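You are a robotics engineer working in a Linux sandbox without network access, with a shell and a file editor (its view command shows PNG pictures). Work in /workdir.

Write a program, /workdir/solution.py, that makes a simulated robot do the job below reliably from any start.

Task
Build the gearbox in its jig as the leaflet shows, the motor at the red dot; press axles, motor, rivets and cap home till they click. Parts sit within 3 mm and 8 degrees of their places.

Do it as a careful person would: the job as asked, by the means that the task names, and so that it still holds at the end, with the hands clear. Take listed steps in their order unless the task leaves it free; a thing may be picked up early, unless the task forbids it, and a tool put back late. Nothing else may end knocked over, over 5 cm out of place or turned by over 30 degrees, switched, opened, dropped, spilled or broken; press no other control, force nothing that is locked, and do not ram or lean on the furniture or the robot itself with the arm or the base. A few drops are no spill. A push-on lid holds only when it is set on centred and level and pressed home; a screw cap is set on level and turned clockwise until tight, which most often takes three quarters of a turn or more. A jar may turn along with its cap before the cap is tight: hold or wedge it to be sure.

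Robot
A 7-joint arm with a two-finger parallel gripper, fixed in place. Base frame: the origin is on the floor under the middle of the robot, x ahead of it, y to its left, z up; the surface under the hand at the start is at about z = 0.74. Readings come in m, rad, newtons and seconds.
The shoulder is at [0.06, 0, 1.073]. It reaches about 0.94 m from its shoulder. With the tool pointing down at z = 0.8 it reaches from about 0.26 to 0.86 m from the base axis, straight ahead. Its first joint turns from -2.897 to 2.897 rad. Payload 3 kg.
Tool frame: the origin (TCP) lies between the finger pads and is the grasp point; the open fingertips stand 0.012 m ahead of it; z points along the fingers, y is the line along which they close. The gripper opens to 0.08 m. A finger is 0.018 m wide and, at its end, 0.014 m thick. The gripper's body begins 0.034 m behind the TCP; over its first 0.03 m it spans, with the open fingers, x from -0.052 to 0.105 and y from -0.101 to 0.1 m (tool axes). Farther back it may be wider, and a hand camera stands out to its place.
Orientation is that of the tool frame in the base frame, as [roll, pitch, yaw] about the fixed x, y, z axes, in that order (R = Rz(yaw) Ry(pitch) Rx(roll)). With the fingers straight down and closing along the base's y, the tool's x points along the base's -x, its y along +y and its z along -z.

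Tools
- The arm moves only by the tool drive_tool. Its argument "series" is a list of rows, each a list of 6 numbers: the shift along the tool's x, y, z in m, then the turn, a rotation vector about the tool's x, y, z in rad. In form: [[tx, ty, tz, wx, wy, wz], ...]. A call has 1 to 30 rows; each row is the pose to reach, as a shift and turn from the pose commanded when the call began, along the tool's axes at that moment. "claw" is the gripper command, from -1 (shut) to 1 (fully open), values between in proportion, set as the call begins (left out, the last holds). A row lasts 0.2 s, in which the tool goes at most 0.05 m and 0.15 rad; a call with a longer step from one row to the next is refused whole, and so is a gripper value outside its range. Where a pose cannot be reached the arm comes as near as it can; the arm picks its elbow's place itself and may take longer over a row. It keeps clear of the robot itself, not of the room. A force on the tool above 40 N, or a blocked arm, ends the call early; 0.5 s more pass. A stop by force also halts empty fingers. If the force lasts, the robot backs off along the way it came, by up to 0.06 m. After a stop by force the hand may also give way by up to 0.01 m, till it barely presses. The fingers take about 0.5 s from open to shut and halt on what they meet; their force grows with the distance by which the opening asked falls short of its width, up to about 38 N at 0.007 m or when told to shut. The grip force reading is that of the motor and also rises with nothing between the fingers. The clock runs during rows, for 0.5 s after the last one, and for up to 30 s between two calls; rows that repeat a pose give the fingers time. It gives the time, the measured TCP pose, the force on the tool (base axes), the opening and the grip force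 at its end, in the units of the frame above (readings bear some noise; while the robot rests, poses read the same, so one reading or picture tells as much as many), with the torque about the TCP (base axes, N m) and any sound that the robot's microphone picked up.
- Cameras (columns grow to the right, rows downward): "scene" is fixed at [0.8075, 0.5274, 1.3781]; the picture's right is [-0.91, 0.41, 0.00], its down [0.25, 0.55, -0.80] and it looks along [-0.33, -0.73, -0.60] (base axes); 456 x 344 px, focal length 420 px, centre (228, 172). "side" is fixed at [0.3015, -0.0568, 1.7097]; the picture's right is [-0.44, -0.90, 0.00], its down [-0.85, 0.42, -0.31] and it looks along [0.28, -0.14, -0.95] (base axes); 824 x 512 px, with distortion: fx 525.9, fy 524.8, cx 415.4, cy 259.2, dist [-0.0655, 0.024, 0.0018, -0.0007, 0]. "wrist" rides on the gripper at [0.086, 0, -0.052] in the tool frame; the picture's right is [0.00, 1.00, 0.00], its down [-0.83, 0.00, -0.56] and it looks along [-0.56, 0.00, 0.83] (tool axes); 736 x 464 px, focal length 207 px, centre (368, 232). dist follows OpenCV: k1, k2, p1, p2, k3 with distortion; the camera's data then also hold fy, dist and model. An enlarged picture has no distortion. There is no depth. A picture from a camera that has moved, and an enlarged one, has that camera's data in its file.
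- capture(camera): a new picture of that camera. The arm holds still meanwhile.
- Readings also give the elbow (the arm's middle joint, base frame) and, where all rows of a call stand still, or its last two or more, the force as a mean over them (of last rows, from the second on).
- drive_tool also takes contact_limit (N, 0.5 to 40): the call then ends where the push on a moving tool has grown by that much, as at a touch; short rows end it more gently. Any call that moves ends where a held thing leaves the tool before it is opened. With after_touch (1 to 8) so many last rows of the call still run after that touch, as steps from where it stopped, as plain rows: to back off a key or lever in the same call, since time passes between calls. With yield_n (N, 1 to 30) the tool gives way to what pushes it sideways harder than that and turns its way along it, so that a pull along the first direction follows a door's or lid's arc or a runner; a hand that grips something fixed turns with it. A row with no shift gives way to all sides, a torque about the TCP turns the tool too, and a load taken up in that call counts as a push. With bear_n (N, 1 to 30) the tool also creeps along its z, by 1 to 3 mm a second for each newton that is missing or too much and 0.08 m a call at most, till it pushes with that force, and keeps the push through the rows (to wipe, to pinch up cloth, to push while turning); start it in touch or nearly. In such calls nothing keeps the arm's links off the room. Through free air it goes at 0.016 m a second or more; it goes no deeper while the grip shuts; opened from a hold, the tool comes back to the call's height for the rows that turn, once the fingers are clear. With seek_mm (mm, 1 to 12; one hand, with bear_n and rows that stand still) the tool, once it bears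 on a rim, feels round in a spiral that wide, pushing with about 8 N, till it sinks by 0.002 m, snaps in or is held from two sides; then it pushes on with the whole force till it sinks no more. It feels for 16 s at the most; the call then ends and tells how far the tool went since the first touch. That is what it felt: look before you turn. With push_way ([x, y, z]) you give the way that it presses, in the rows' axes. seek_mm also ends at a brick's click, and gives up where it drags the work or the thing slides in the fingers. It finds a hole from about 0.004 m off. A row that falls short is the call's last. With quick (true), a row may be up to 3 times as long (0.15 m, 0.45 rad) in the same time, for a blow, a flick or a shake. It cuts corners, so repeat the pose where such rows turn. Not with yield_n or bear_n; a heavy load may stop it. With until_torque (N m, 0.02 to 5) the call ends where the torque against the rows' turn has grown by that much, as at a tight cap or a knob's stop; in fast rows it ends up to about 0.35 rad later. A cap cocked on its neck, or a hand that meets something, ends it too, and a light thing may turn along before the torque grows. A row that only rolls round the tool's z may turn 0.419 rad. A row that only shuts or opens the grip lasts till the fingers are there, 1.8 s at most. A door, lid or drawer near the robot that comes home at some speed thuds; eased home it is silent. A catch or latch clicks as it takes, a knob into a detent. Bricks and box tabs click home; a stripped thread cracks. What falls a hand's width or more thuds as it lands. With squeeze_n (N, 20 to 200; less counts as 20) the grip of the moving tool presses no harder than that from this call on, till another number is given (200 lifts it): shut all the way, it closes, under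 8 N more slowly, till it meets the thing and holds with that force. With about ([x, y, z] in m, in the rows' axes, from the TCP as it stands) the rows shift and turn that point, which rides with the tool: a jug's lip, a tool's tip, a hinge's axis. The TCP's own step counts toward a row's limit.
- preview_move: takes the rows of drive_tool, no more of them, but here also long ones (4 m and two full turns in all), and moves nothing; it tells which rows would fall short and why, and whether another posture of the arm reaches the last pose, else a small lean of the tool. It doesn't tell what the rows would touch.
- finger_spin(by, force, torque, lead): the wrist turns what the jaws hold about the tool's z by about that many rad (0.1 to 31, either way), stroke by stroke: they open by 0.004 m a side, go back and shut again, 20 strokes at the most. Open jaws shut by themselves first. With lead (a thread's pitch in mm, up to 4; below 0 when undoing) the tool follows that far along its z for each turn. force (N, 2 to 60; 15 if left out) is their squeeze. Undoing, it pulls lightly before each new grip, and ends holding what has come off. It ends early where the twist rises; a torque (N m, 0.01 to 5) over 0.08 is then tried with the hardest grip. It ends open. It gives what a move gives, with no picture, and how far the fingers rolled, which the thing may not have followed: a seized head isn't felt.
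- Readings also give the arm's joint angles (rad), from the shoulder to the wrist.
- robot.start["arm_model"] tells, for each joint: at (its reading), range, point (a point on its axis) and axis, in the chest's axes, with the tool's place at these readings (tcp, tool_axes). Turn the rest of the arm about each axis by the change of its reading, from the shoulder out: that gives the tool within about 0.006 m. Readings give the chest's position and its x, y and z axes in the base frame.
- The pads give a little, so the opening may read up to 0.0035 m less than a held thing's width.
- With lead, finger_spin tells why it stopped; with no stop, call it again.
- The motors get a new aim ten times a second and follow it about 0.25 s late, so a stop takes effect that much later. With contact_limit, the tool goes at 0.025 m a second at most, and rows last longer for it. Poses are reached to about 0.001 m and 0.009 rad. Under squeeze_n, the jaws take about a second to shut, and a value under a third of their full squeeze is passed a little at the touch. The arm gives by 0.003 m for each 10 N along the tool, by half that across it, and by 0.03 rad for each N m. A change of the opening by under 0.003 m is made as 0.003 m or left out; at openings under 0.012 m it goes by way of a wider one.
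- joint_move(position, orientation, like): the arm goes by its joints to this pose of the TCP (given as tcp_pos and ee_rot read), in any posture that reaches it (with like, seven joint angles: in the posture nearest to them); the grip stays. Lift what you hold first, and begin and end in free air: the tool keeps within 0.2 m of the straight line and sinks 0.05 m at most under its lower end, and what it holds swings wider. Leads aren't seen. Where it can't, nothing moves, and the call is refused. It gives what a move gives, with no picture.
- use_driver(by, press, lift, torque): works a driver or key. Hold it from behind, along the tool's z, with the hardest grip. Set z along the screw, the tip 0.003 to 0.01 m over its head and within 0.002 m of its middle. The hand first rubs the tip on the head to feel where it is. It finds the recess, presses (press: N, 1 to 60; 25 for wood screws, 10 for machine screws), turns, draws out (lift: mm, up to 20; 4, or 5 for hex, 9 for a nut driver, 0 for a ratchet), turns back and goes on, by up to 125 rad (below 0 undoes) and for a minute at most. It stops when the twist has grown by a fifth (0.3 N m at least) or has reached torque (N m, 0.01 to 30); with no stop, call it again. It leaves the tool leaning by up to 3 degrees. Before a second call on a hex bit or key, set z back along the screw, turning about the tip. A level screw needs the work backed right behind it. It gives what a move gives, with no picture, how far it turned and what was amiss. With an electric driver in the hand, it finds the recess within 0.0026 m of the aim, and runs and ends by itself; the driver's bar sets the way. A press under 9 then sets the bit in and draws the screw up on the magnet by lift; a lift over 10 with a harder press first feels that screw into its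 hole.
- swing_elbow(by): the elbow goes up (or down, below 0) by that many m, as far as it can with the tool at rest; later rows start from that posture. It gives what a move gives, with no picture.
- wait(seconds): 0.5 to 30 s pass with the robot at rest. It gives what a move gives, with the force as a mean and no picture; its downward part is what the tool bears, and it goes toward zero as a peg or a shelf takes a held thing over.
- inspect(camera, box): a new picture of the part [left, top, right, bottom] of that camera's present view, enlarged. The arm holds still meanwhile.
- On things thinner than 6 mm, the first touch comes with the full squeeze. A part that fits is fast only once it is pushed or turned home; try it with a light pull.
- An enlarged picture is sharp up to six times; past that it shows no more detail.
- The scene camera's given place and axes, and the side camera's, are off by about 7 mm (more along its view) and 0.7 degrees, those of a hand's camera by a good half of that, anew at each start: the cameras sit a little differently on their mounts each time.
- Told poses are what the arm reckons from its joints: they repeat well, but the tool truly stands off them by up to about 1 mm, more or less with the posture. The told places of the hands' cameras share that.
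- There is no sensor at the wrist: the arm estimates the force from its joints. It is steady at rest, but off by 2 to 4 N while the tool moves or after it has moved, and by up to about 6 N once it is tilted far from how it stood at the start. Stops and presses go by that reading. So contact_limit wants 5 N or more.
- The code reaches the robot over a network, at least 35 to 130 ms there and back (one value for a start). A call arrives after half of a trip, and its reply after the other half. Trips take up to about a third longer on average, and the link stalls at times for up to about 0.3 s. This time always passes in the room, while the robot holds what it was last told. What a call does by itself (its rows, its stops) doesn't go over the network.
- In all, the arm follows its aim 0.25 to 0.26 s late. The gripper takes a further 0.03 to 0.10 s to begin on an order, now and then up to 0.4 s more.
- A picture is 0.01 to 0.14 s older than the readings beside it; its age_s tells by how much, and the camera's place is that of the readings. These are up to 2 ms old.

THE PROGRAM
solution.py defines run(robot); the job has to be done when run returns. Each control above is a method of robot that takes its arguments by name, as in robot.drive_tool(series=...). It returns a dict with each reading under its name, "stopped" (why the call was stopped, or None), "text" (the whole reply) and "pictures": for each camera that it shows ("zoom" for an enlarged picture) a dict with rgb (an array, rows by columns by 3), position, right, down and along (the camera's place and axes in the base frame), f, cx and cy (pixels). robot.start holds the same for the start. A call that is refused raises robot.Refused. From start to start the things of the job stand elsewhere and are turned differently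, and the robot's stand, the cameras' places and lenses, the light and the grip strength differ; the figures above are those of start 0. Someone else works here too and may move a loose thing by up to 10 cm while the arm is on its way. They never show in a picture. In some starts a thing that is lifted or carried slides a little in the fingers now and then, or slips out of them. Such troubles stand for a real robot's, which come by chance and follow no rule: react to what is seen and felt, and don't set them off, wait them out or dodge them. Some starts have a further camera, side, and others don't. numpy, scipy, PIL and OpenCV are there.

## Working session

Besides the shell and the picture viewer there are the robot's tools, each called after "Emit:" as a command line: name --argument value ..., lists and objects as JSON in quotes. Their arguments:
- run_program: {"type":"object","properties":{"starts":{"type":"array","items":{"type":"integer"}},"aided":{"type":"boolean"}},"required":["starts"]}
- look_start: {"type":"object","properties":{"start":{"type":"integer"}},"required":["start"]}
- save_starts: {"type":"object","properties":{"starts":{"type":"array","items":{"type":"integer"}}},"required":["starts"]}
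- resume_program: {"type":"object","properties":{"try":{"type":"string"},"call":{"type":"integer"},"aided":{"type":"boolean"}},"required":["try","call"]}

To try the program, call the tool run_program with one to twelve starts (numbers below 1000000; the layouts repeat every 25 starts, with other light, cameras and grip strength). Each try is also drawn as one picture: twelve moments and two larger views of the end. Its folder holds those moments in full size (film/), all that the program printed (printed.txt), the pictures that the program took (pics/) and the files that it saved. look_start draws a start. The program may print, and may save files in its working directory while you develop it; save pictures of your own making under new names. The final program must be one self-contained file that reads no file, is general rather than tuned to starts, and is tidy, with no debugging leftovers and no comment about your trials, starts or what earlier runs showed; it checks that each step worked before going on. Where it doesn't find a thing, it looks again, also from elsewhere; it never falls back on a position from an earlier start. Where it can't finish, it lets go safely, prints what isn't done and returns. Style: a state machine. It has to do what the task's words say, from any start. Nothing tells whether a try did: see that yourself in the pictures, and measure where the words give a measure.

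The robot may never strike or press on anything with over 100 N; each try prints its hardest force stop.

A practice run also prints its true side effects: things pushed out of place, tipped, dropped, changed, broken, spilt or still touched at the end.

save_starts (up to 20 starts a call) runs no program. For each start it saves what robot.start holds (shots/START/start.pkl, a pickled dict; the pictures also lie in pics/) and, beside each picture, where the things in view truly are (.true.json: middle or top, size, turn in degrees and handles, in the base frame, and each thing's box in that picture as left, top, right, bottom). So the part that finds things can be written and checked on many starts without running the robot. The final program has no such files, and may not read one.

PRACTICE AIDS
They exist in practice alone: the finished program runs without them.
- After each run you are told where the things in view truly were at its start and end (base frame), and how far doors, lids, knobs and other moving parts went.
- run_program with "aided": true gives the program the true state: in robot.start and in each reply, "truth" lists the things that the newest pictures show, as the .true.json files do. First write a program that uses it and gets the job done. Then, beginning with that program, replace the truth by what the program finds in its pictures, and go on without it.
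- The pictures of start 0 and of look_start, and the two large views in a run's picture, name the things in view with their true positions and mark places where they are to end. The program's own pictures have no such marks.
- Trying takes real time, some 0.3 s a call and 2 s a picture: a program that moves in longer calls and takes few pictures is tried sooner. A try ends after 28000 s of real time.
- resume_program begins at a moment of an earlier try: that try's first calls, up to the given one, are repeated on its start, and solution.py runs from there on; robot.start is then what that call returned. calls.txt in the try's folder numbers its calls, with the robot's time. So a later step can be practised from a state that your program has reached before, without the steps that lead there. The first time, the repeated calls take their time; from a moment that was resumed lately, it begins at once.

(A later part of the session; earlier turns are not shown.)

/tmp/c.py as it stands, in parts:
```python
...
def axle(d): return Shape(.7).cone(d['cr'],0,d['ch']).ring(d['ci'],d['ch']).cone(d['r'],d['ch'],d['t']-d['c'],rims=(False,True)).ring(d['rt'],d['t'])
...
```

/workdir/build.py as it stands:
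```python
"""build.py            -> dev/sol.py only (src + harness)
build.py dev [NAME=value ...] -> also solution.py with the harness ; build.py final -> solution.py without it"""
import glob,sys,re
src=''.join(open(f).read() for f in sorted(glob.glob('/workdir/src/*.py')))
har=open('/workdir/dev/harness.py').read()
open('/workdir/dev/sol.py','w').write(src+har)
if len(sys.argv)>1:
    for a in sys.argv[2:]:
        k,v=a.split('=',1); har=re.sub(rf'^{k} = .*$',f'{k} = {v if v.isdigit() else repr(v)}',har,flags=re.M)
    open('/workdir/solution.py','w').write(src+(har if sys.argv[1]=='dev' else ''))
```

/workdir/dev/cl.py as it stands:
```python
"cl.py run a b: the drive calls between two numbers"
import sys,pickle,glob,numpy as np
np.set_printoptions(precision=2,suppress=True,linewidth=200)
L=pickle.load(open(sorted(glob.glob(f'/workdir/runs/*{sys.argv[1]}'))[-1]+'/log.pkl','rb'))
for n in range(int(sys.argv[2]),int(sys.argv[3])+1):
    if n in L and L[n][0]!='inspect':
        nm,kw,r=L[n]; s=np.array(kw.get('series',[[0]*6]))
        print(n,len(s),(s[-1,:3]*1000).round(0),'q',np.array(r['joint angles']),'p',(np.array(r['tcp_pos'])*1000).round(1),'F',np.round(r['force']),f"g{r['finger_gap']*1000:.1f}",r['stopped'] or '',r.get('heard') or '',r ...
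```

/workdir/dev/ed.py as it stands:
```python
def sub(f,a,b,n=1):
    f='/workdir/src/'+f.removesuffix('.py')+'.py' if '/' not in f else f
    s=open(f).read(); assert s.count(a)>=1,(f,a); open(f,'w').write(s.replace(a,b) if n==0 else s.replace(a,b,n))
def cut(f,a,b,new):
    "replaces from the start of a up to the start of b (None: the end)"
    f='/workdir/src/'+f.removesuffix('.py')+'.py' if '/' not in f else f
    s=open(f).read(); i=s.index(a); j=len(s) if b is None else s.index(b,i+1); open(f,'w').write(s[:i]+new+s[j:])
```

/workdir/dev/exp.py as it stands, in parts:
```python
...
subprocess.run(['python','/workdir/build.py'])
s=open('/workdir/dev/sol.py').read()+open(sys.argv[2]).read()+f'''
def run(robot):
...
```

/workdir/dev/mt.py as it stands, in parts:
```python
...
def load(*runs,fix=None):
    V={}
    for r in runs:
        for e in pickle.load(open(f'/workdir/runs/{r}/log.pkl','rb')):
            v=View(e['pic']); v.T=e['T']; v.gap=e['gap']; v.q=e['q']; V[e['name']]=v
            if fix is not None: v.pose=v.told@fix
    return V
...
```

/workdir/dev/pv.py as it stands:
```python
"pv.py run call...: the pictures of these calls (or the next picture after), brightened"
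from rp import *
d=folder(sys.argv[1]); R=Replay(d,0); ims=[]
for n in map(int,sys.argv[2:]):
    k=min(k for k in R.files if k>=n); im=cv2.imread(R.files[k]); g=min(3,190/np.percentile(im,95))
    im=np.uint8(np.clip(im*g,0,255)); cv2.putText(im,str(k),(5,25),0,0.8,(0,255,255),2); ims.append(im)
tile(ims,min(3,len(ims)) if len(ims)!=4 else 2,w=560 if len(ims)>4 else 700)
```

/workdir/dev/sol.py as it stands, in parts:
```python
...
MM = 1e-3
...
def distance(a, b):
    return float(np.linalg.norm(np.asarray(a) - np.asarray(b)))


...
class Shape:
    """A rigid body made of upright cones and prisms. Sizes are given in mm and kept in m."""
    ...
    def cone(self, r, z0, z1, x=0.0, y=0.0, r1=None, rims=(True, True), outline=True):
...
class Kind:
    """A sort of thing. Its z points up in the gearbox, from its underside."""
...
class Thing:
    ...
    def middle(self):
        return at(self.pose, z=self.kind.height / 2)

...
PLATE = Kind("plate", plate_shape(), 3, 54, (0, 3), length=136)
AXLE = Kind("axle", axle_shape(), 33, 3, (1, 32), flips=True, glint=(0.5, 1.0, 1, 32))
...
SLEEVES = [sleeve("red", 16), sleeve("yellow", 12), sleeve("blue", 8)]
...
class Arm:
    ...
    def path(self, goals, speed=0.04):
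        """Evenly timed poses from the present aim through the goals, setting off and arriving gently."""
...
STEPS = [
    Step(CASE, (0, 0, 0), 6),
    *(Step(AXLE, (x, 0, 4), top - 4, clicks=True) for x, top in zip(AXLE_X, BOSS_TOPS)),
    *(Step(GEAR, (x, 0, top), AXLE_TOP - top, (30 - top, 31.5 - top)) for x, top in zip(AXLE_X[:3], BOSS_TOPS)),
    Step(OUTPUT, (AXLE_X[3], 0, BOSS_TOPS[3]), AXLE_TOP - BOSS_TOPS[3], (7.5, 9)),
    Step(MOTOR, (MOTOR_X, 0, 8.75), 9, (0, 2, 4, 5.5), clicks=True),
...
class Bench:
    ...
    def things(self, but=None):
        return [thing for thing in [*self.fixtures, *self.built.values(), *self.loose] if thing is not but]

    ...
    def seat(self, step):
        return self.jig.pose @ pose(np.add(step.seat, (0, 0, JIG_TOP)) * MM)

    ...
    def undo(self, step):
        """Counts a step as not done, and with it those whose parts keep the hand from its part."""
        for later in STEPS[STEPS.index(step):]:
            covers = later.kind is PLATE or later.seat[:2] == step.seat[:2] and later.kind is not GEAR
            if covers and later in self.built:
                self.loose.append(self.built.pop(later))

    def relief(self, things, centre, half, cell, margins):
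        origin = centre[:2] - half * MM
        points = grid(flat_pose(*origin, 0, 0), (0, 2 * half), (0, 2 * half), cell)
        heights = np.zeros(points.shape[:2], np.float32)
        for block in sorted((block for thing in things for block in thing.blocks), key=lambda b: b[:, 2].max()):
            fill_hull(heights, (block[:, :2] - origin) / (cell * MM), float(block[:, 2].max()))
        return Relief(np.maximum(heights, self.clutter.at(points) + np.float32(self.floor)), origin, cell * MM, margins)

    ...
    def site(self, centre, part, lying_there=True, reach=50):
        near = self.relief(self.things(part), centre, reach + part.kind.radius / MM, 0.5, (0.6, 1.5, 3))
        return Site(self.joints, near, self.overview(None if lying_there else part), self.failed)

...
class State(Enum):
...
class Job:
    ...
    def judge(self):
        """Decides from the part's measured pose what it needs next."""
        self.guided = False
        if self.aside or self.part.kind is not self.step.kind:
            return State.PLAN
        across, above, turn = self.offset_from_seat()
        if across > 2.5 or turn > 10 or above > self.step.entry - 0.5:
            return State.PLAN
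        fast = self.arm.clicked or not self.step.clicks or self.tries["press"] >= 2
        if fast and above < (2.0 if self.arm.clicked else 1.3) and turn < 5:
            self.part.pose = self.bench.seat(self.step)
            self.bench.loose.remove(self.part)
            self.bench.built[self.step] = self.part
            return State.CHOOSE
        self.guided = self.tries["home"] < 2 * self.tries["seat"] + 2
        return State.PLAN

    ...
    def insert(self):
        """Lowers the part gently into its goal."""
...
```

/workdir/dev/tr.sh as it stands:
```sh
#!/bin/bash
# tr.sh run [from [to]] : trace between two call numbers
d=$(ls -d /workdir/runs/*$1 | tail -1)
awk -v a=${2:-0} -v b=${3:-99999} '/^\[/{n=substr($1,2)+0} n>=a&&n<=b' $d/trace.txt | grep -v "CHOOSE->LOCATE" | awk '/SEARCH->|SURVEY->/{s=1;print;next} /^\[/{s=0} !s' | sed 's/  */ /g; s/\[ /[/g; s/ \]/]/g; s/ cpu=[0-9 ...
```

```bash
cd /workdir; cat src/c_models.py
```

```text
# ---------------------------------------------------------------- the kit (sizes in mm)

AXLE_X = (-30, -6, 18, 42)
BOSS_TOPS = (10, 14, 18, 22)
POSTS = ((-60.5, -21), (-60.5, 21), (60.5, -21), (60.5, 21))
MOTOR_X = -53
AXLE_CUPS = [(-126 + 36 * i, -58) for i in range(4)]
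RIVET_CUPS = [(18 + 36 * i, -58) for i in range(4)]
GEAR_PEGS = [(-125 + 50 * i, 55) for i in range(4)]
MOTOR_RING = (-125, -2)
JIG_TOP = 8
RED_DOT = (-82.7, 0, JIG_TOP)
LEAFLET_LEAN = 28 * DEG
SIDES = (-1, 1)
TOP_ONLY, BOTTOM_ONLY, NO_RIMS = (False, True), (True, False), (False, False)
MIRROR = ("pale", "beige", "mat", "dark")


def board_shape():
    shape = Shape(2.0, "beige").box((-155, 155), (-85, 85), (0, 6))
    for place in AXLE_CUPS:
        shape.cone(5.5, 6, 17, *place).ring(2.36, 17, *place)
    for place in RIVET_CUPS:
        shape.cone(4.4, 6, 18, *place).ring(2.4, 18, *place)
    for place in GEAR_PEGS:
        shape.cone(5.8, 6, 14, *place)
    return shape.paint("beige", "dark").cone(9.4, 6, 17, *MOTOR_RING).ring(6.4, 17, *MOTOR_RING)


def jig_shape():
    shape = Shape(2.0, "pale").box((-87.5, 87.5), (-45.5, 45.5), (0, 8))
    shape.paint("red").cone(4, 7, 8, RED_DOT[0], rims=TOP_ONLY, outline=False).paint("dark", "pale")
    for x, y in itertools.product(SIDES, SIDES):
        for chamfer, zs, rims in ((0, (8, 12), BOTTOM_ONLY), (2, (12, 14), TOP_ONLY)):
            shape.box((54.4 * x, 75.4 * x), ((27.4 + chamfer) * y, 34.4 * y), zs, rims=rims)
            shape.box(((68.4 + chamfer) * x, 75.4 * x), (13.4 * y, 34.4 * y), zs, rims=rims)
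    return shape


def case_shape():
    shape = Shape(1.5, "dark").box((-68, 68), (-27, 27), (0, 4))
    shape.box((65.2, 68), (-16, 16), (4, 14), rims=TOP_ONLY)
    shape.box((-64.7, -61), (-10.3, 10.3), (4, 25), rims=TOP_ONLY, uprights=())
    for side in SIDES:
        shape.box((-55, 55), (24.2 * side, 27 * side), (4, 14), rims=TOP_ONLY)
        shape.box((-61, -48), (10.3 * side, 13 * side), (4, 25), rims=TOP_ONLY)
    for place in POSTS:
        shape.cone(5.5, 4, 34, *place).ring(3.1, 34, *place)
    for x, top in zip(AXLE_X, BOSS_TOPS):
        shape.cone(4.1, 4, top, x).ring(2.45, top, x)
    return shape


def plate_shape():
    shape = Shape(1.5, "sky").box((-68, 68), (-27, 27), (0, 3)).ring(11.63, 3, -52).ring(4.76, 3, AXLE_X[3])
    for place in POSTS:
        shape.ring(2.36, 3, *place)
    for x in AXLE_X[:3]:
        shape.ring(2.03, 3, x)
    return shape


def rest_shape():
    shape = Shape(1.5, "beige").box((-48, 48), (-8, 8), (0, 9))
    for side in SIDES:
        shape.box((30.5 * side, 38.5 * side), (-32, 32), (0, 9))
    return shape


def wheel_shape(colour):
    return Shape(0.8, colour).cone(16.75, 0, 3, outline=False).cone(19, 0, 3, outline=False)


def with_shaft(shape):
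    return shape.cone(3.9, 3, 27).cone(2.5, 27, 33)


def axle_shape():
    shape = Shape(0.6, "pale").cone(0.8, 0, 0.7, r1=1.5).cone(1.5, 32.3, 33, r1=0.8)
    return shape.paint(*MIRROR).cone(1.5, 0.7, 32.3, rims=NO_RIMS)


def motor_shape():
    shape = Shape(0.7, "pale").barrel(10.1, 7.2, 26.7, 31.7).cone(3, 31.7, 33.3)
    for side in SIDES:
        for x in SIDES:
            shape.line((x, 6 * side, 31.9), (x, 6 * side, 34.7))
    shape.paint(*MIRROR).barrel(10.1, 7.2, 7.2, 26.7, rims=BOTTOM_ONLY)
    return shape.paint("brass", "yellow").cone(5.6, 0, 4.9, rims=NO_RIMS)


def rivet_shape():
    shape = Shape(0.5, "dark").cone(1.05, 0, 0.8, r1=1.85, rims=BOTTOM_ONLY).cone(1.85, 0.8, 9, rims=NO_RIMS)
    return shape.cone(4.95, 9, 15).cone(4.95, 15, 16, r1=3.95, rims=TOP_ONLY)


@dataclass(eq=False)
class Kind:
    """A sort of thing. Its z points up in the gearbox, from its underside."""
    name: str
    shape: Shape
    height: float = 0.0
    width: float = 0.0      # between the pads
    band: tuple = ()        # the stretch of z that the pads may hold
    length: float = 0.0     # of the flat sides that the pads hold; 0 for a small part
    shelf: float = 0.0      # the top of a wheel that the fingers must stay above
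    flips: bool = False     # alike at both ends
    flats: bool = False     # a small part that is not round
    glint: tuple = ()       # the pale streak on a mirror-like part that lies: its x upward, half its width, its ends
    toothed: Shape = None   # a gear's shape with its teeth
    pitch: float = 0.0      # the turn in degrees after which the teeth repeat

    @property
    def round(self):
        return not self.length and not self.flats

    @property
    def tipping(self):
        """The tilt from which it still falls back onto its underside."""
        return math.atan2(self.shape.corners[:, 0].max() / MM, self.height / (5 if self.shelf else 2))

    @cached_property
    def radius(self):
        """Of the ball about its middle that holds it, in m."""
        return float(np.linalg.norm(self.shape.corners - EZ * self.height / 2 * MM, axis=1).max())


@dataclass(eq=False)
class Thing:
    kind: Kind
    pose: np.ndarray
    score: float = 1.0      # how sure it is that it is there

    @property
    def middle(self):
        return at(self.pose, z=self.kind.height / 2)

    @property
    def solid(self):
        return self.kind.shape, self.pose

    @property
    def blocks(self):
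        return [apply(self.pose, block) for block in self.kind.shape.blocks]

    def hides(self, points, eye):
        return self.kind.shape.hides(apply(inv(self.pose), points), apply(inv(self.pose), eye))


def sleeve(colour, height):
    shape = Shape(0.5, colour).cone(5, 0, height).ring(2.7, 0).ring(2.7, height)
    return Kind(colour + " sleeve", shape, height, 9.6, (0, height), flips=True)


BOARD, JIG, REST = Kind("board", board_shape()), Kind("jig", jig_shape()), Kind("plate rest", rest_shape())
CASE = Kind("case", case_shape(), 34, 54, (1, 14), length=110)
POST = Kind("post", Shape().cone(5.5, 25, 34), 34, 11, (25, 34), shelf=25)
PLATE = Kind("plate", plate_shape(), 3, 54, (0, 3), length=136)
AXLE = Kind("axle", axle_shape(), 33, 3, (1, 32), flips=True, glint=(0.5, 1.0, 1, 32))
GEAR = Kind("white gear", wheel_shape("pale").cone(4.75, 3, 7.5, outline=False).ring(7, 7.5).ring(1.7, 7.5),
            7.5, 10.5, (3, 7.5), shelf=3, toothed=Shape(0.8).teeth(36, 0, 3, 0.5).teeth(12, 3, 7.5).ring(1.7, 7.5), pitch=30)
OUTPUT = Kind("output gear", with_shaft(wheel_shape("orange")), 33, 7.8, (3, 27), shelf=3,
              toothed=with_shaft(Shape(0.8).teeth(36, 0, 3)), pitch=10)
WHEEL = Kind("wheel", GEAR.shape, 7.5, 35, (0, 3))
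MOTOR = Kind("motor", motor_shape(), 32, 20, (8, 31.5), flats=True, glint=(7.2, 6.5, 7.5, 26.7))
SLEEVES = [sleeve("red", 16), sleeve("yellow", 12), sleeve("blue", 8)]
RIVET = Kind("rivet", rivet_shape(), 16, 9.5, (9, 16))
ROLLER = Kind("roller", Shape(0.8, "dark").cone(10.9, 0, 12).ring(4.6, 0).ring(4.6, 12), 12, 21, (0, 12), flips=True)
CAP = Kind("cap", Shape(0.6, "green").cone(7, 0, 8).cone(7, 8, 9, r1=6, rims=TOP_ONLY).ring(2.7, 0), 9, 14, (0, 8.5))

# A finger, with x outward from its pad and y toward its tip: what it hides, and the edges that show best.
FINGER = Shape().box((0, 14.5), (-6.5, 11.5), (-9, 9)).prism([(8, -6), (12, -40), (28, -40), (28, -20), (15, -5)], -11, 11)
PALM = Shape().box((-53, 22), (-104, 104), (-100, -34))
```

```bash
cd /workdir && python - <<'E'
import pickle
L=pickle.load(open('/workdir/runs/033_start15/log.pkl','rb'))
for k in (189,190):
    e=L[k]
    print(k, e.get('heard'), e.get('text')[:900] if isinstance(e,dict) else str(e)[:900]); print()
E
grep -l " pop" runs/*/trace.txt; grep -h " pop" runs/*/trace.txt | cut -c1-150 | head -30; cd dev; python pv.py 033_start15 186 187 192 193 195 197
```

```text
runs/017_start0/trace.txt
runs/019_start0/trace.txt
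runs/020_start5/trace.txt
runs/021_start10/trace.txt
runs/021_start3/trace.txt
runs/021_start4/trace.txt
runs/021_start6/trace.txt
runs/021_start7/trace.txt
runs/021_start8/trace.txt
runs/023_start16/trace.txt
runs/024_start16/trace.txt
runs/033_start15/trace.txt
    #172 ['contact_limit=7']  pop p=[621.2  79.1 774.1] F=[-3. -1.  2.] 
    #176 []  pop p=[618.8  80.  789.7] F=[-1.  0.  1.] 
    #293 []  pop p=[368.4 578.9 793.9] F=[0. 2. 9.] 
    #297 ['contact_limit=7']  pop p=[417.9 530.2 783.2] F=[-0.  0.  0.] 
    #222 ['contact_limit=7']  pop p=[416.6 526.8 783.1] F=[ 1. -0.  1.] 
    #330 []  pop p=[418.3 525.8 796. ] F=[ 0. -1. -1.] 
    #332 []  pop p=[620.  128.3 796.5] F=[0. 0. 2.] 
    #491 ['contact_limit=7']  pop p=[616.8  52.  787.3] F=[ 1. -1.  0.] 
    #410 ['contact_limit=7'] row 9: the force on the tool  pop p=[614.2 121.5 800.9] F=[-0. -1.  2.] 
    #286 ['contact_limit=7']  pop p=[619.2  77.3 793.2] F=[ 1. -0.  1.] 
    #335 []  pop p=[620.2  80.3 794.2] F=[-3. -2.  7.] 
    #296 []  pop p=[619.1  77.5 795.3] F=[0. 1. 2.] 
    #190 ['claw=-0.6375']  pop p=[453.6 569.6 796.1] F=[-1. -1.  0.] Traceback (most recent call last):
  File "<stdin>", line 5, in <module>
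AttributeError: 'tuple' object has no attribute 'get'
```

View /workdir/m.png

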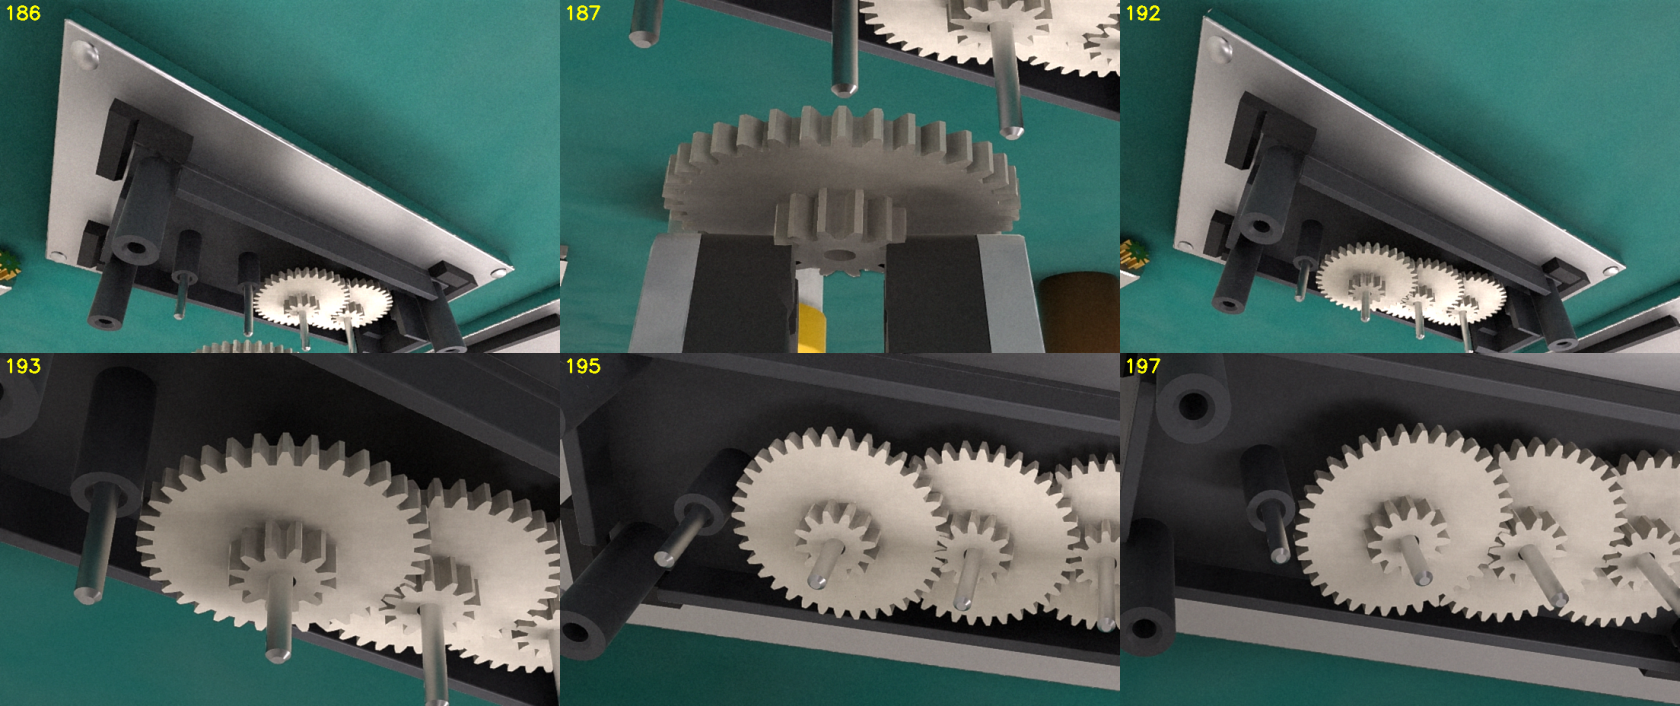

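```bash
cd /workdir && python dev/cl.py 033_start24 558 580 | cut -c1-200; W=220 dev/tr.sh 033_start24 550 600; cd dev;  python pv.py 033_start24 560 562 564 573 575 577
```

```text
558 1 [0. 0. 0.] q [-0.04  0.57 -0.14  2.05  0.15  0.53 -0.03] p [ 641.3 -112.8  797.2] F [ 2. -0.  4.] g13.5   
559 6 [  0.   0. -25.] q [-0.04  0.52 -0.15  2.05  0.14  0.57 -0.02] p [ 641.4 -113.5  820.8] F [ 0. -0. -1.] g13.8   
562 8 [120. -65. -10.] q [-0.07  0.26 -0.22  2.49  0.15  0.4  -0.01] p [ 509.  -145.7  830.9] F [ 3. -1.  2.] g13.8   
564 7 [  0. -90.  -0.] q [-0.22  0.26 -0.26  2.49  0.17  0.41 -0.22] p [ 473.1 -228.2  831.1] F [1. 1. 2.] g13.8   
566 7 [ 7. 44. 53.] q [-0.17  0.4  -0.19  2.49  0.25  0.28 -0.07] p [ 483.4 -185.6  778.2] F [ 2.  1. -1.] g26.7   
568 4 [ 0.  0. 10.] q [-0.2   0.42 -0.16  2.48  0.28  0.25 -0.09] p [ 483.3 -185.3  768.3] F [0. 0. 1.] g26.7   
569 8 [ 0.  0. 15.] q [-0.22  0.47 -0.13  2.47  0.3   0.22 -0.11] p [ 483.3 -185.2  752.3] F [ 1. -1.  0.] g26.7   
570 1 [0. 0. 0.] q [-0.22  0.47 -0.13  2.47  0.3   0.22 -0.11] p [ 483.3 -185.2  752.4] F [ 1. -1.  0.] g21.0   
571 6 [ -0.   0. -35.] q [-0.18  0.37 -0.19  2.5   0.25  0.29 -0.07] p [ 483.2 -185.2  787. ] F [ 2. -1.  1.] g21.0   
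572 10 [-73. 147. -37.] q [-0.07  0.45 -0.1   2.16  0.09  0.55 -0.22] p [616.8 -96.  827.8] F [ 2.  1. -0.] g0.0 stopped in row 8: the held thing left the tool; the commanded pose is now the measured 
573 6 [  0.   0. -30.] q [-0.06  0.38 -0.11  2.16  0.08  0.6  -0.21] p [616.9 -95.8 857.9] F [ 2. -1. -0.] g0.0  thud 
574 10 [211.  44. -82.] q [-0.04 -0.38 -0.11  2.85 -0.06  0.68 -0.11] p [407.1 -50.8 941.2] F [ 3. -3.  0.] g0.0   
576 8 [-150.   -1.    1.] q [-0.    0.05 -0.1   2.38  0.    0.71 -0.1 ] p [557.  -50.6 939.8] F [ 2. -1.  0.] g0.0   
578 8 [-150.   -1.   -0.] q [-0.01  0.45 -0.08  1.8   0.04  0.9  -0.11] p [707.3 -51.  940.1] F [ 2. -0. -1.] g0.0   
580 9 [   2. -179.    1.] q [-0.23  0.56 -0.13  1.62  0.09  0.97 -0.38] p [ 705.5 -230.6  938.6] F [ 3. -0.  1.] g0.0   
[553] INSERT->PRESS rivet b=[-214.38 -79.07 45.48] t0 seat[0.08 1.46 0.32] t=970
[554] PRESS->RELEASE rivet b=[-214.38 -79.07 45.48] t0 seat[0.08 1.46 0.32] t=974
 #555 [] p=[641.2 -113.3 798.6] F=[3. -2. 11.] 
 #556 [] snap p=[641.4 -113. 797.4] F=[4. 1. 16.] 
[557] RELEASE->CHECK rivet b=[-214.06 -78.93 44.24] t0 seat[0.43 0.23 0.23] t=976
[559] CHECK->CHOOSE rivet b=[-214.46 -79.11 44.02] t0 seat[0. 0. 0.] t=976
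 register met=0.70 d=[0.2 0.61 -0.42] r=-0.04
 fit rivet met=0.89 d=[-0.03 0.05 0.09] r=[0.05 -0.11 0.]
[561] LOCATE->PLAN roller b=[-141.82 -236.93 6.35] t0 t=982
 identify roller score=0.88 d=[1.87 -2.26 -5.11] tilt=0
[565] PLAN->PICK roller b=[-141.82 -236.93 6.35] t0 goal=seat cost=0.0 w=21.0 rough=False tilt 0->0 lift=0.0 mid=[0. -0. 6.8] t=982
[565] PICK->CARRY roller b=[-141.82 -236.93 6.35] t0 gap=21.0 t=992
 fit roller met=0.84 d=[-0.22 0.13 0.03] r=[-0.03 -0.25 -0.]
[571] CARRY->SEARCH roller b=[-141.82 -236.93 6.35] t0 t=996
 #572 [] row 8: the held thing left th p=[616.8 -96. 827.8] F=[2. 1. -0.] 
 #573 [] thud p=[616.9 -95.8 857.9] F=[2. -1. -0.] 
[573] SEARCH->CHOOSE roller b=[-141.82 -236.93 6.35] t0 cap[-189 72 5].99 fix=[-2.01 2.54 -2.66][-0.33 0.01 -0.16] t=1018
[591] CHOOSE->SEARCH roller b=[-141.82 -236.93 6.35] t0 t=1018
[591] SEARCH->CHOOSE roller b=[-141.82 -236.93 6.35] t0 cap[-189 72 5].99 fix=[-2.01 2.54 -2.66][-0.33 0.01 -0.16] t=1045
```

View /workdir/runs/033_start24/film.png

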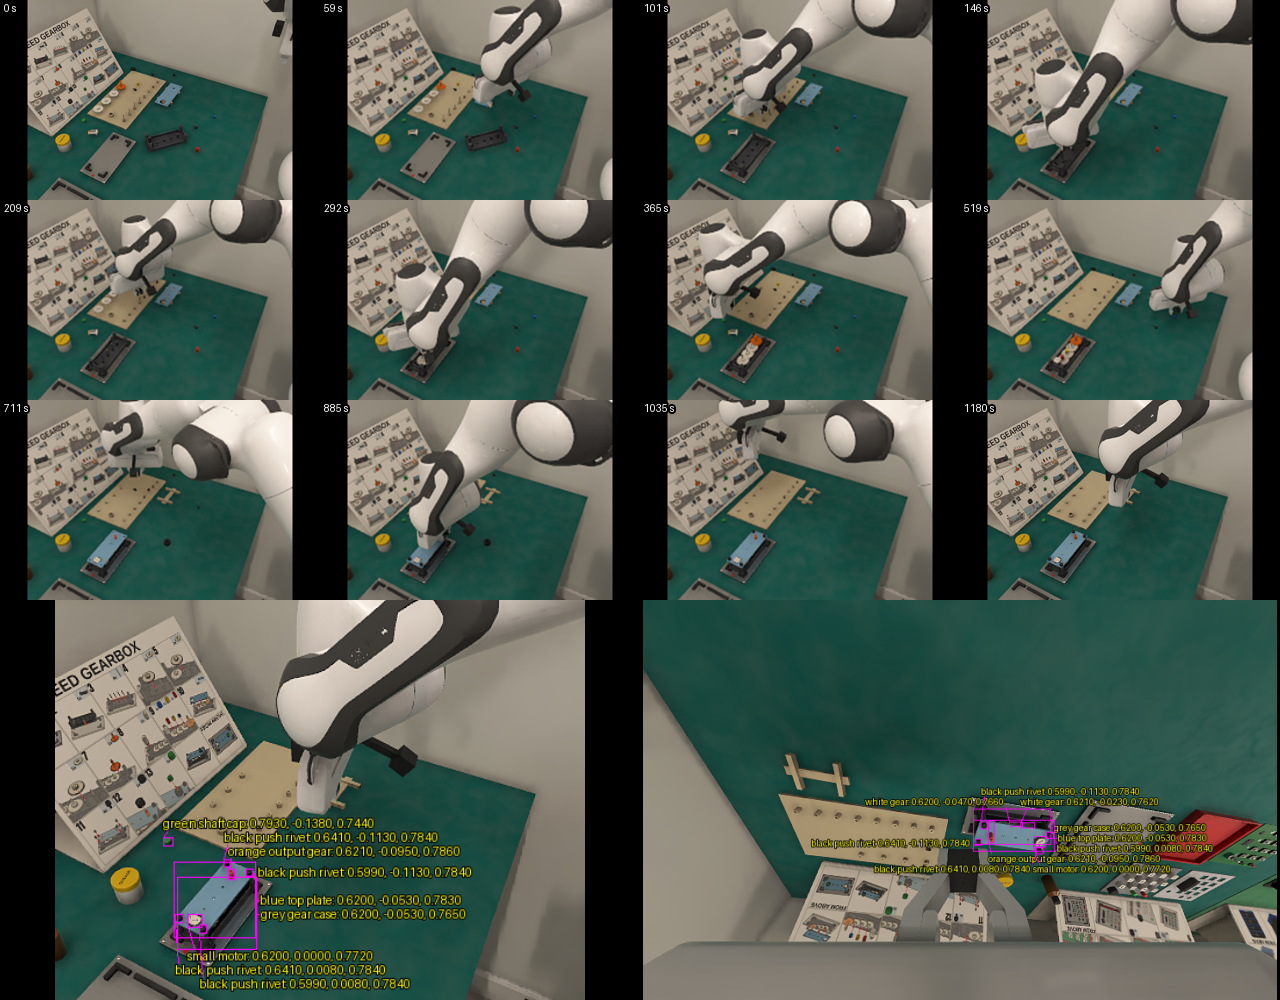

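```bash
cd /workdir && cat > dev/t64.py <<'E'
"all drops: run, part, place, row"
import glob,re,os,pickle,numpy as np
n=0
for d in sorted(glob.glob('/workdir/runs/0[1-9]*_start*')):
    if not os.path.exists(d+'/trace.txt') or int(d.split('/')[-1][:3])<19: continue
    L=open(d+'/trace.txt').read().split('\n')
    picks=sum('PICK->CARRY' in l for l in L)
    ev=[]
    for i,l in enumerate(L):
        m=re.match(r'\[(\d+)\] (CARRY|INSERT)->SEARCH (.*?) b=',l)
        if m:
            k=sum('PICK->CARRY' in x for x in L[:i])
            nxt=' '.join(x.strip()[:110] for x in L[i+1:i+3] if x.strip().startswith('#'))
            ev.append(f"    call {m[1]} {m[2]} {m[3]} pick#{k} {nxt}")
    print(d.split('/')[-1],'picks',picks,'drops',len(ev))
    for e in ev: print(e[:230])
E
python dev/t64.py | grep -B1 "^    " | grep -v "^--" | head -80; python dev/t64.py | awk '/picks/{p+=$3; d+=$5; n++} END{print n,p,d}'
```

```text
020_start1 picks 5 drops 1
    call 138 CARRY axle pick#5 #139 [] row 5: the held thing left th  p=[595.2 404.  829.4] F=[-0. -1. -0.]
021_start10 picks 32 drops 1
    call 706 CARRY rivet pick#22 #707 [] row 14: the force on the tool  p=[340.6 410.8 783.6] F=[-0.  1. -4.] #710 joint_move None q=[ 0.57  0.15  0.05  2.19 -0.01  0.8  -0.  ]
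021_start7 picks 21 drops 4
    call 200 CARRY output gear pick#9 
    call 262 CARRY motor pick#12 #263 [] row 20: the held thing left t  p=[522.  -59.1 829.5] F=[ 1. -1. -0.] #266 joint_move None q=[-0.27  0.15 -0.    2.19  0.    0.81 -0.  ]
    call 297 CARRY motor pick#13 
    call 370 CARRY red sleeve pick#15 #371 [] row 13: the held thing left t  p=[734.1 -70.2 830.5] F=[ 0. -1. -0.] #374 joint_move None q=[-0.29  0.15  0.02  2.19 -0.01  0.8   0.01]
021_start8 picks 17 drops 2
    call 247 CARRY motor pick#11 #248 [] row 12: the held thing left t  p=[ 510.3 -104.7  829.5] F=[-0.  2.  1.] #251 joint_move None q=[-0.16  0.15 -0.01  2.19  0.    0.81 -0.  ]
    call 646 CARRY rivet pick#17 #647 [] row 7: the held thing left th  p=[ 671.7 -210.   829.2] F=[-1.  1.  3.] #650 joint_move None q=[-0.13  0.15 -0.05  2.19  0.01  0.81 -0.01]
021_start9 picks 39 drops 2
    call 36 CARRY case pick#1 #37 [] row 14: the held thing left t  p=[564.9  80.5 829.8] F=[-1. -1.  0.] #40 joint_move None q=[-0.02  0.15 -0.04  2.19  0.01  0.81 -0.01]
    call 805 CARRY rivet pick#38 #806 [] row 10: the held thing left t  p=[530.8 -27.7 794.6] F=[-0. -1.  1.] #809 joint_move None q=[-0.07  0.15  0.01  2.19 -0.01  0.8   0.  ]
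023_start15 picks 8 drops 2
    call 36 CARRY case pick#1 #37 [] row 18: the held thing left t  p=[447.1 561.6 828.7] F=[-1. -4. -1.] #40 joint_move None q=[ 0.7   0.15  0.02  2.19 -0.01  0.81  0.01]
    call 89 CARRY axle pick#3 #90 [] row 7: the held thing left th  p=[423.8 597.6 820.5] F=[-1. -2. -0.] #93 joint_move None q=[ 0.69  0.15  0.03  2.19 -0.    0.81  0.  ]
031_start19 picks 15 drops 1
    call 608 CARRY rivet pick#11 #610 [] row 7: the held thing left th thud p=[526.9 176.8 870.6] F=[0. 0. 1.]
033_start15 picks 30 drops 1
    call 558 CARRY rivet pick#24 #559 [] row 11: the held thing left t  p=[388.9 431.8 829.4] F=[-1.  2.  1.]
033_start22 picks 31 drops 1
    call 103 CARRY axle pick#4 #104 [] row 7: the held thing left th  p=[523.9 459.  830.2] F=[ 2.  0. -2.]
033_start24 picks 26 drops 1
    call 571 CARRY roller pick#26 #572 [] row 8: the held thing left th  p=[616.8 -96.  827.8] F=[ 2.  1. -0.] #573 []  thud p=[616.9 -95.8 857.9] F=[ 2. -1. -0.]
40 568 16
```

```bash
cd /workdir
python - <<'E'
import sys; sys.path.insert(0,'/workdir/dev')
from ed import *
sub('c_models','''GEAR = Kind("white gear"''','''GUARD = Kind("room round an axle", Shape().cone(3, 0, 34.5))
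GEAR = Kind("white gear"''')
sub('i_bench','''        near = self.relief(self.things(part), centre, reach + part.kind.radius / MM, 0.5, (0.6, 1.5, 3))
''','''        guards = [Thing(GUARD, axle.pose) for step, axle in self.built.items()
                  if step.kind is AXLE and distance(axle.middle[:2], centre[:2]) > 12 * MM]
        near = self.relief(self.things(part) + guards, centre, reach + part.kind.radius / MM, 0.5, (0.6, 1.5, 3))
''')
sub('i_bench','''            covers = later.kind is PLATE or later.seat[:2] == step.seat[:2] and later.kind is not GEAR
            if covers and later in self.built:
''','''            on_its_axis = later.seat[:2] == step.seat[:2] and later.kind is not GEAR
            covers = later.seat[0] >= step.seat[0] if step.kind is GEAR else on_its_axis
            if (covers or later.kind is PLATE) and later in self.built:
''')
sub('j_job','''        fast = self.arm.clicked or not self.step.clicks or self.tries["press"] >= 2
''','''        if above < -4 and self.part.kind in SLEEVES:
            self.bench.undo(next(step for step in STEPS if step.kind is GEAR and step.seat[0] == self.step.seat[0]))
            return State.CHOOSE
        fast = self.arm.clicked or not self.step.clicks or self.tries["press"] >= 2
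''')
E
grep -n "sleeve\|SLEEVE" src/h_find.py | head; cat dev/t62.py dev/t63.py; W=220 dev/tr.sh 033_start23 335 362
```

```text
from t50 import *
np.set_printoptions(legacy='1.25',precision=1,suppress=True)
def rk(job,p,run):
    b=job.bench; B=b.board.pose; b.clutter=Clutter(job.first_views,B,b.things(),16)
    if not b.loose_plate():
        j0,_,_=at_call(run,60); b.loose.append(j0.bench.loose_plate()); b.built={s:q for s,q in b.built.items() if STEPS.index(s)<13}
    t=time.time(); g=b.rake_goal(p,b.loose_plate(),-1); print(p.kind.name,'goal poses',g and len(g.poses),time.time()-t,b.cornered(p))
    t=time.time(); m=b.plan_rake(p)
    if not m: print('none'); return
    h=inv(m.part)@m.tool; a=m.spot@h; e=m.end@h
    print(f'cost {m.cost:.1f} grasp at',h[:3,3]/MM,'lean',tilt_of(m.tool@UPSIDE_DOWN)/DEG,'cam side',h[:3,0],'slope',tilt_of(m.spot)/DEG,'yaw',heading(inv(B)@m.spot)/DEG,'tcp',apply(inv(B),a[:3,3])/MM,'->',apply(inv(B),e[:3,3])/MM,'tilt',tilt_of(a@UPSIDE_DOWN)/DEG,'room',b.joints.solve([a,e])[1],time.time()-t)
job,st,robot=at_call('023_start19',496,'PLAN'); rv=job.part; ro=next(p for p in job.bench.loose if p.kind is ROLLER)
rk(job,ro,'023_start19'); rk(job,rv,'023_start19'); job.bench.loose.remove(rv); rk(job,ro,'023_start19')
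job,st,robot=at_call('021_start7',570,'PLAN'); rk(job,job.part,'021_start7')
from t50 import *
np.set_printoptions(legacy='1.25',precision=1,suppress=True)
def rk(job):
    b=job.bench; plate=b.loose_plate(); site=b.site(plate.middle, plate); T=settled(PLATE,plate.pose)
    print('r',b.reach(plate),'angle of +x to outward',wrap(heading(T)-b.joints.bearing(plate.middle))/DEG, (T[2,3]-b.floor)/MM)
    for closing,width,patch,weight,extra in closings(PLATE,T):
        tools,cost=holds(PLATE,T,closing,patch,weight); H=inv(T)@tools; lean=np.round(np.degrees(np.arcsin(-H[:,0,2])))
        for l in (16,25,30,38,45,50):
            m=(lean==l)&(H[:,0,3]>45*MM); A=tools[m]
            if len(A): print(l,len(A),np.isfinite(site.reach(A)).sum(),np.isfinite(site.body(A)).sum(),np.isfinite(site.fingers(A,finger_points(54,60))).sum(),np.round(cost[m].min(),1),sorted(set(np.round(H[m,0,3]/MM))))
            else: print(l,0)
job,st,robot=at_call('023_start19',60); rk(job)
job,st,robot=at_call('021_start7',60); rk(job)
[336] CARRY->ALIGN blue sleeve b=[190.75 35.69 4.1] t0 t=578
[337] ALIGN->INSERT blue sleeve b=[-257.22 -100.21 58.1] t0 seat[0.27 20.55 0.19] t=581
 register met=0.67 d=[1.18 -0.2 0.34] r=0.02
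 hand 0.90 0.92 0.71 0.50 0.56 0.44 0.49 0.90 d=[0.08 -0.07 -0.28] r=[0.02 0.05 -0.]
[340] INSERT->RELEASE blue sleeve b=[-257.22 -100.21 58.1] t0 seat[0.27 20.55 0.19] t=583
[341] RELEASE->CHECK blue sleeve b=[-256.66 -100.28 42.92] t0 seat[0.31 5.37 0.17] t=586
[343] CHECK->CHOOSE blue sleeve b=[-256.97 -100.33 37.55] t0 seat[0. 0. 0.] t=586
 register met=0.72 d=[0.91 -0.21 0.16] r=0.05
 fit blue sleeve met=0.96 d=[-0.2 -0.18 0.34] r=[0.04 0.13 0.]
 fit blue sleeve met=0.96 d=[-0.22 -0.15 -2.12] r=[0.01 0.15 -0.]
 fit blue sleeve met=0.48 d=[-0.08 -0.13 0.98] r=[0.11 2.01 -0.]
[345] LOCATE->PLAN cap b=[179.04 140.44 5.31] t0 t=596
 identify cap score=0.80 d=[-1.02 0.09 0.57] tilt=0
[349] PLAN->CHOOSE cap b=[179.04 140.44 5.31] t0 t=596
[349] LOCATE->PLAN cap b=[179.45 140.65 4.98] t0 t=626
 identify cap score=0.82 d=[0.21 -0.4 -0.33] tilt=0
[353] PLAN->CHOOSE cap b=[179.45 140.65 4.98] t0 t=626
[353] LOCATE->PLAN cap b=[179.2 140.63 5.1] t0 t=656
 identify cap score=0.80 d=[-0.02 0.24 0.12] tilt=0
[357] PLAN->CHOOSE cap b=[179.2 140.63 5.1] t0 t=656
[357] LOCATE->PLAN plate b=[42.48 -190.87 10.82] t0 t=686
 fit plate met=0.94 d=[-0.58 -0.27 0.11] r=[-0.94 -1.87 -0.27]
 fit plate met=0.85 d=[0.32 -0.14 -0.51] r=[0.63 1.44 0.24]
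[361] PLAN->PICK plate b=[42.48 -190.87 10.82] t0 goal=seat cost=0.3 w=54.0 rough=False tilt 4->4 lift=0.0 mid=[0.24 -0. 7.03] t=686
[361] PICK->CARRY plate b=[42.48 -190.87 10.82] t0 gap=53.5 t=698
 fit plate met=0.88 d=[-0.32 0.56 0.03] r=[0.23 0.09 -0.02]
```

```bash
cd /workdir && python build.py >/dev/null; cd dev; python pv.py 033_start23 346 348; sed -n 175,206p ../src/c_models.py; grep -n "class Clutter" -A62 ../src/h_find.py
```

```text
68:class Clutter:
69-    """How high everything stands that is not of the kit: the wall, the leaflet, jars and other jigs."""
70-    CELL = 4
71-
72-    def __init__(self, views, board, things, least):
73-        """What is narrower than least (mm) and not known is left out: it may be a part."""
74-        self.board = board
75-        points = grid(board, *FIELD, self.CELL)
76-        y = apply(inv(board), points)[..., 1] / MM
77-        blocks = [block for thing in things for block in thing.blocks]
78-        mats = [cv2.medianBlur(view.mask("mat"), 3) for view in views]
79-        ground = [mat + view.covered(blocks, 4) > 0 for mat, view in zip(mats, views)]
80-        seen = cv2.erode(np.uint8(shares(views, [np.ones_like(mat) for mat in mats], points) > 0.5), disc(4))
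81-        last_seen = np.maximum.accumulate(seen * np.arange(len(seen))[:, None])
82-        free = np.take_along_axis(shares(views, ground, points), last_seen, 0)
83-        blocked = cv2.morphologyEx(np.uint8(free < 0.15), cv2.MORPH_OPEN, disc(2))
84-        blocked *= cv2.dilate(cv2.morphologyEx(blocked, cv2.MORPH_OPEN, disc(least / self.CELL / 2)), disc(6))
85-        heights = blocked * 120.0
86-        for z in range(114, 0, -6):
87-            heights[(blocked > 0) & (shares(views, ground, points + EZ * z * MM) > 0.15)] = z
88-        whole = cv2.morphologyEx(blocked, cv2.MORPH_CLOSE, disc(3))
89-        broad = cv2.dilate(cv2.morphologyEx(whole, cv2.MORPH_OPEN, disc(11)), disc(6)) * blocked
90-        leaning = np.cumsum(broad * (y > -100), axis=0) * self.CELL / math.tan(LEAFLET_LEAN)
91-        heights = np.where(broad, np.where(y > 85, np.minimum(leaning + 4, 400), 20), heights)
92-        outline = np.zeros_like(blocked)
93-        fill_hull(outline, np.argwhere(cv2.erode(np.uint8(shares(views, mats, points) > 0.6), disc(2)))[:, ::-1])
94-        nearest = ndimage.distance_transform_edt(1 - outline, return_distances=False, return_indices=True)
95-        rows, columns = np.indices(outline.shape) - nearest
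96-        wall = broad * (columns > np.maximum(0.5 * np.abs(rows), 1))
97-        heights[cv2.morphologyEx(wall, cv2.MORPH_OPEN, disc(3)) > 0] = 400
98-        self.heights = (heights * MM).astype(np.float32)
99-
100-    def cells(self, points):
101-        return (apply(inv(self.board), points)[..., :2] / MM - (FIELD[0][0], FIELD[1][0])) / self.CELL
102-
103-    def at(self, points):
104-        cells = self.cells(points).astype(np.float32)
105-        return cv2.remap(self.heights, cells[..., 0], cells[..., 1], cv2.INTER_NEAREST, borderMode=cv2.BORDER_REPLICATE)
106-
107-    def near(self, point):
108-        return self.at(point + circle(12)[None] * 12 * MM).any()
109-
110-    def mark(self, view):
111-        """Tells a view which of its pixels show clutter, where a part is unlikely."""
112-        pixels = np.dstack(np.meshgrid(*[np.arange(1.5, size, 4) for size in view.size]))
113-        hit = sum(self.at(view.on_level(pixels, self.board[2, 3] + z)) > z for z in np.arange(0, 50, 8) * MM)
114-        view.weight = 1 - 0.65 * np.float32(cv2.resize(cv2.dilate(np.uint8(hit), disc(2)), view.size) > 0)
115-        return view
116-
117-
118-# ---------------------------------------------------------------- finding small parts
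119-
120-PATCH = 96
121-
122-
123-def evidence(view, colours, others, centre=None):
124-    """1 where a view shows the colours and -1 where not; 0 where other things explain either."""
125-    blocks = [pair for thing in others for pair in zip(thing.blocks, thing.kind.shape.colours)]
126-    blocks.sort(key=lambda pair: pair[0][:, 2].max())
127-    alike = view.covered([block for block, _ in blocks], 2, [bool(set(shown) & set(colours)) for _, shown in blocks])
128-    before = [block for block, _ in blocks if centre is not None and block[:, 2].max() > centre[2] - 3 * MM
129-              and np.linalg.norm((block - view.eye)[:, :2], axis=1).min() < distance(centre[:2], view.eye[:2])]
130-    hand = view.covered([apply(T, block) for shape, T in view.hand if shape is FINGER for block in shape.blocks], 2)
```

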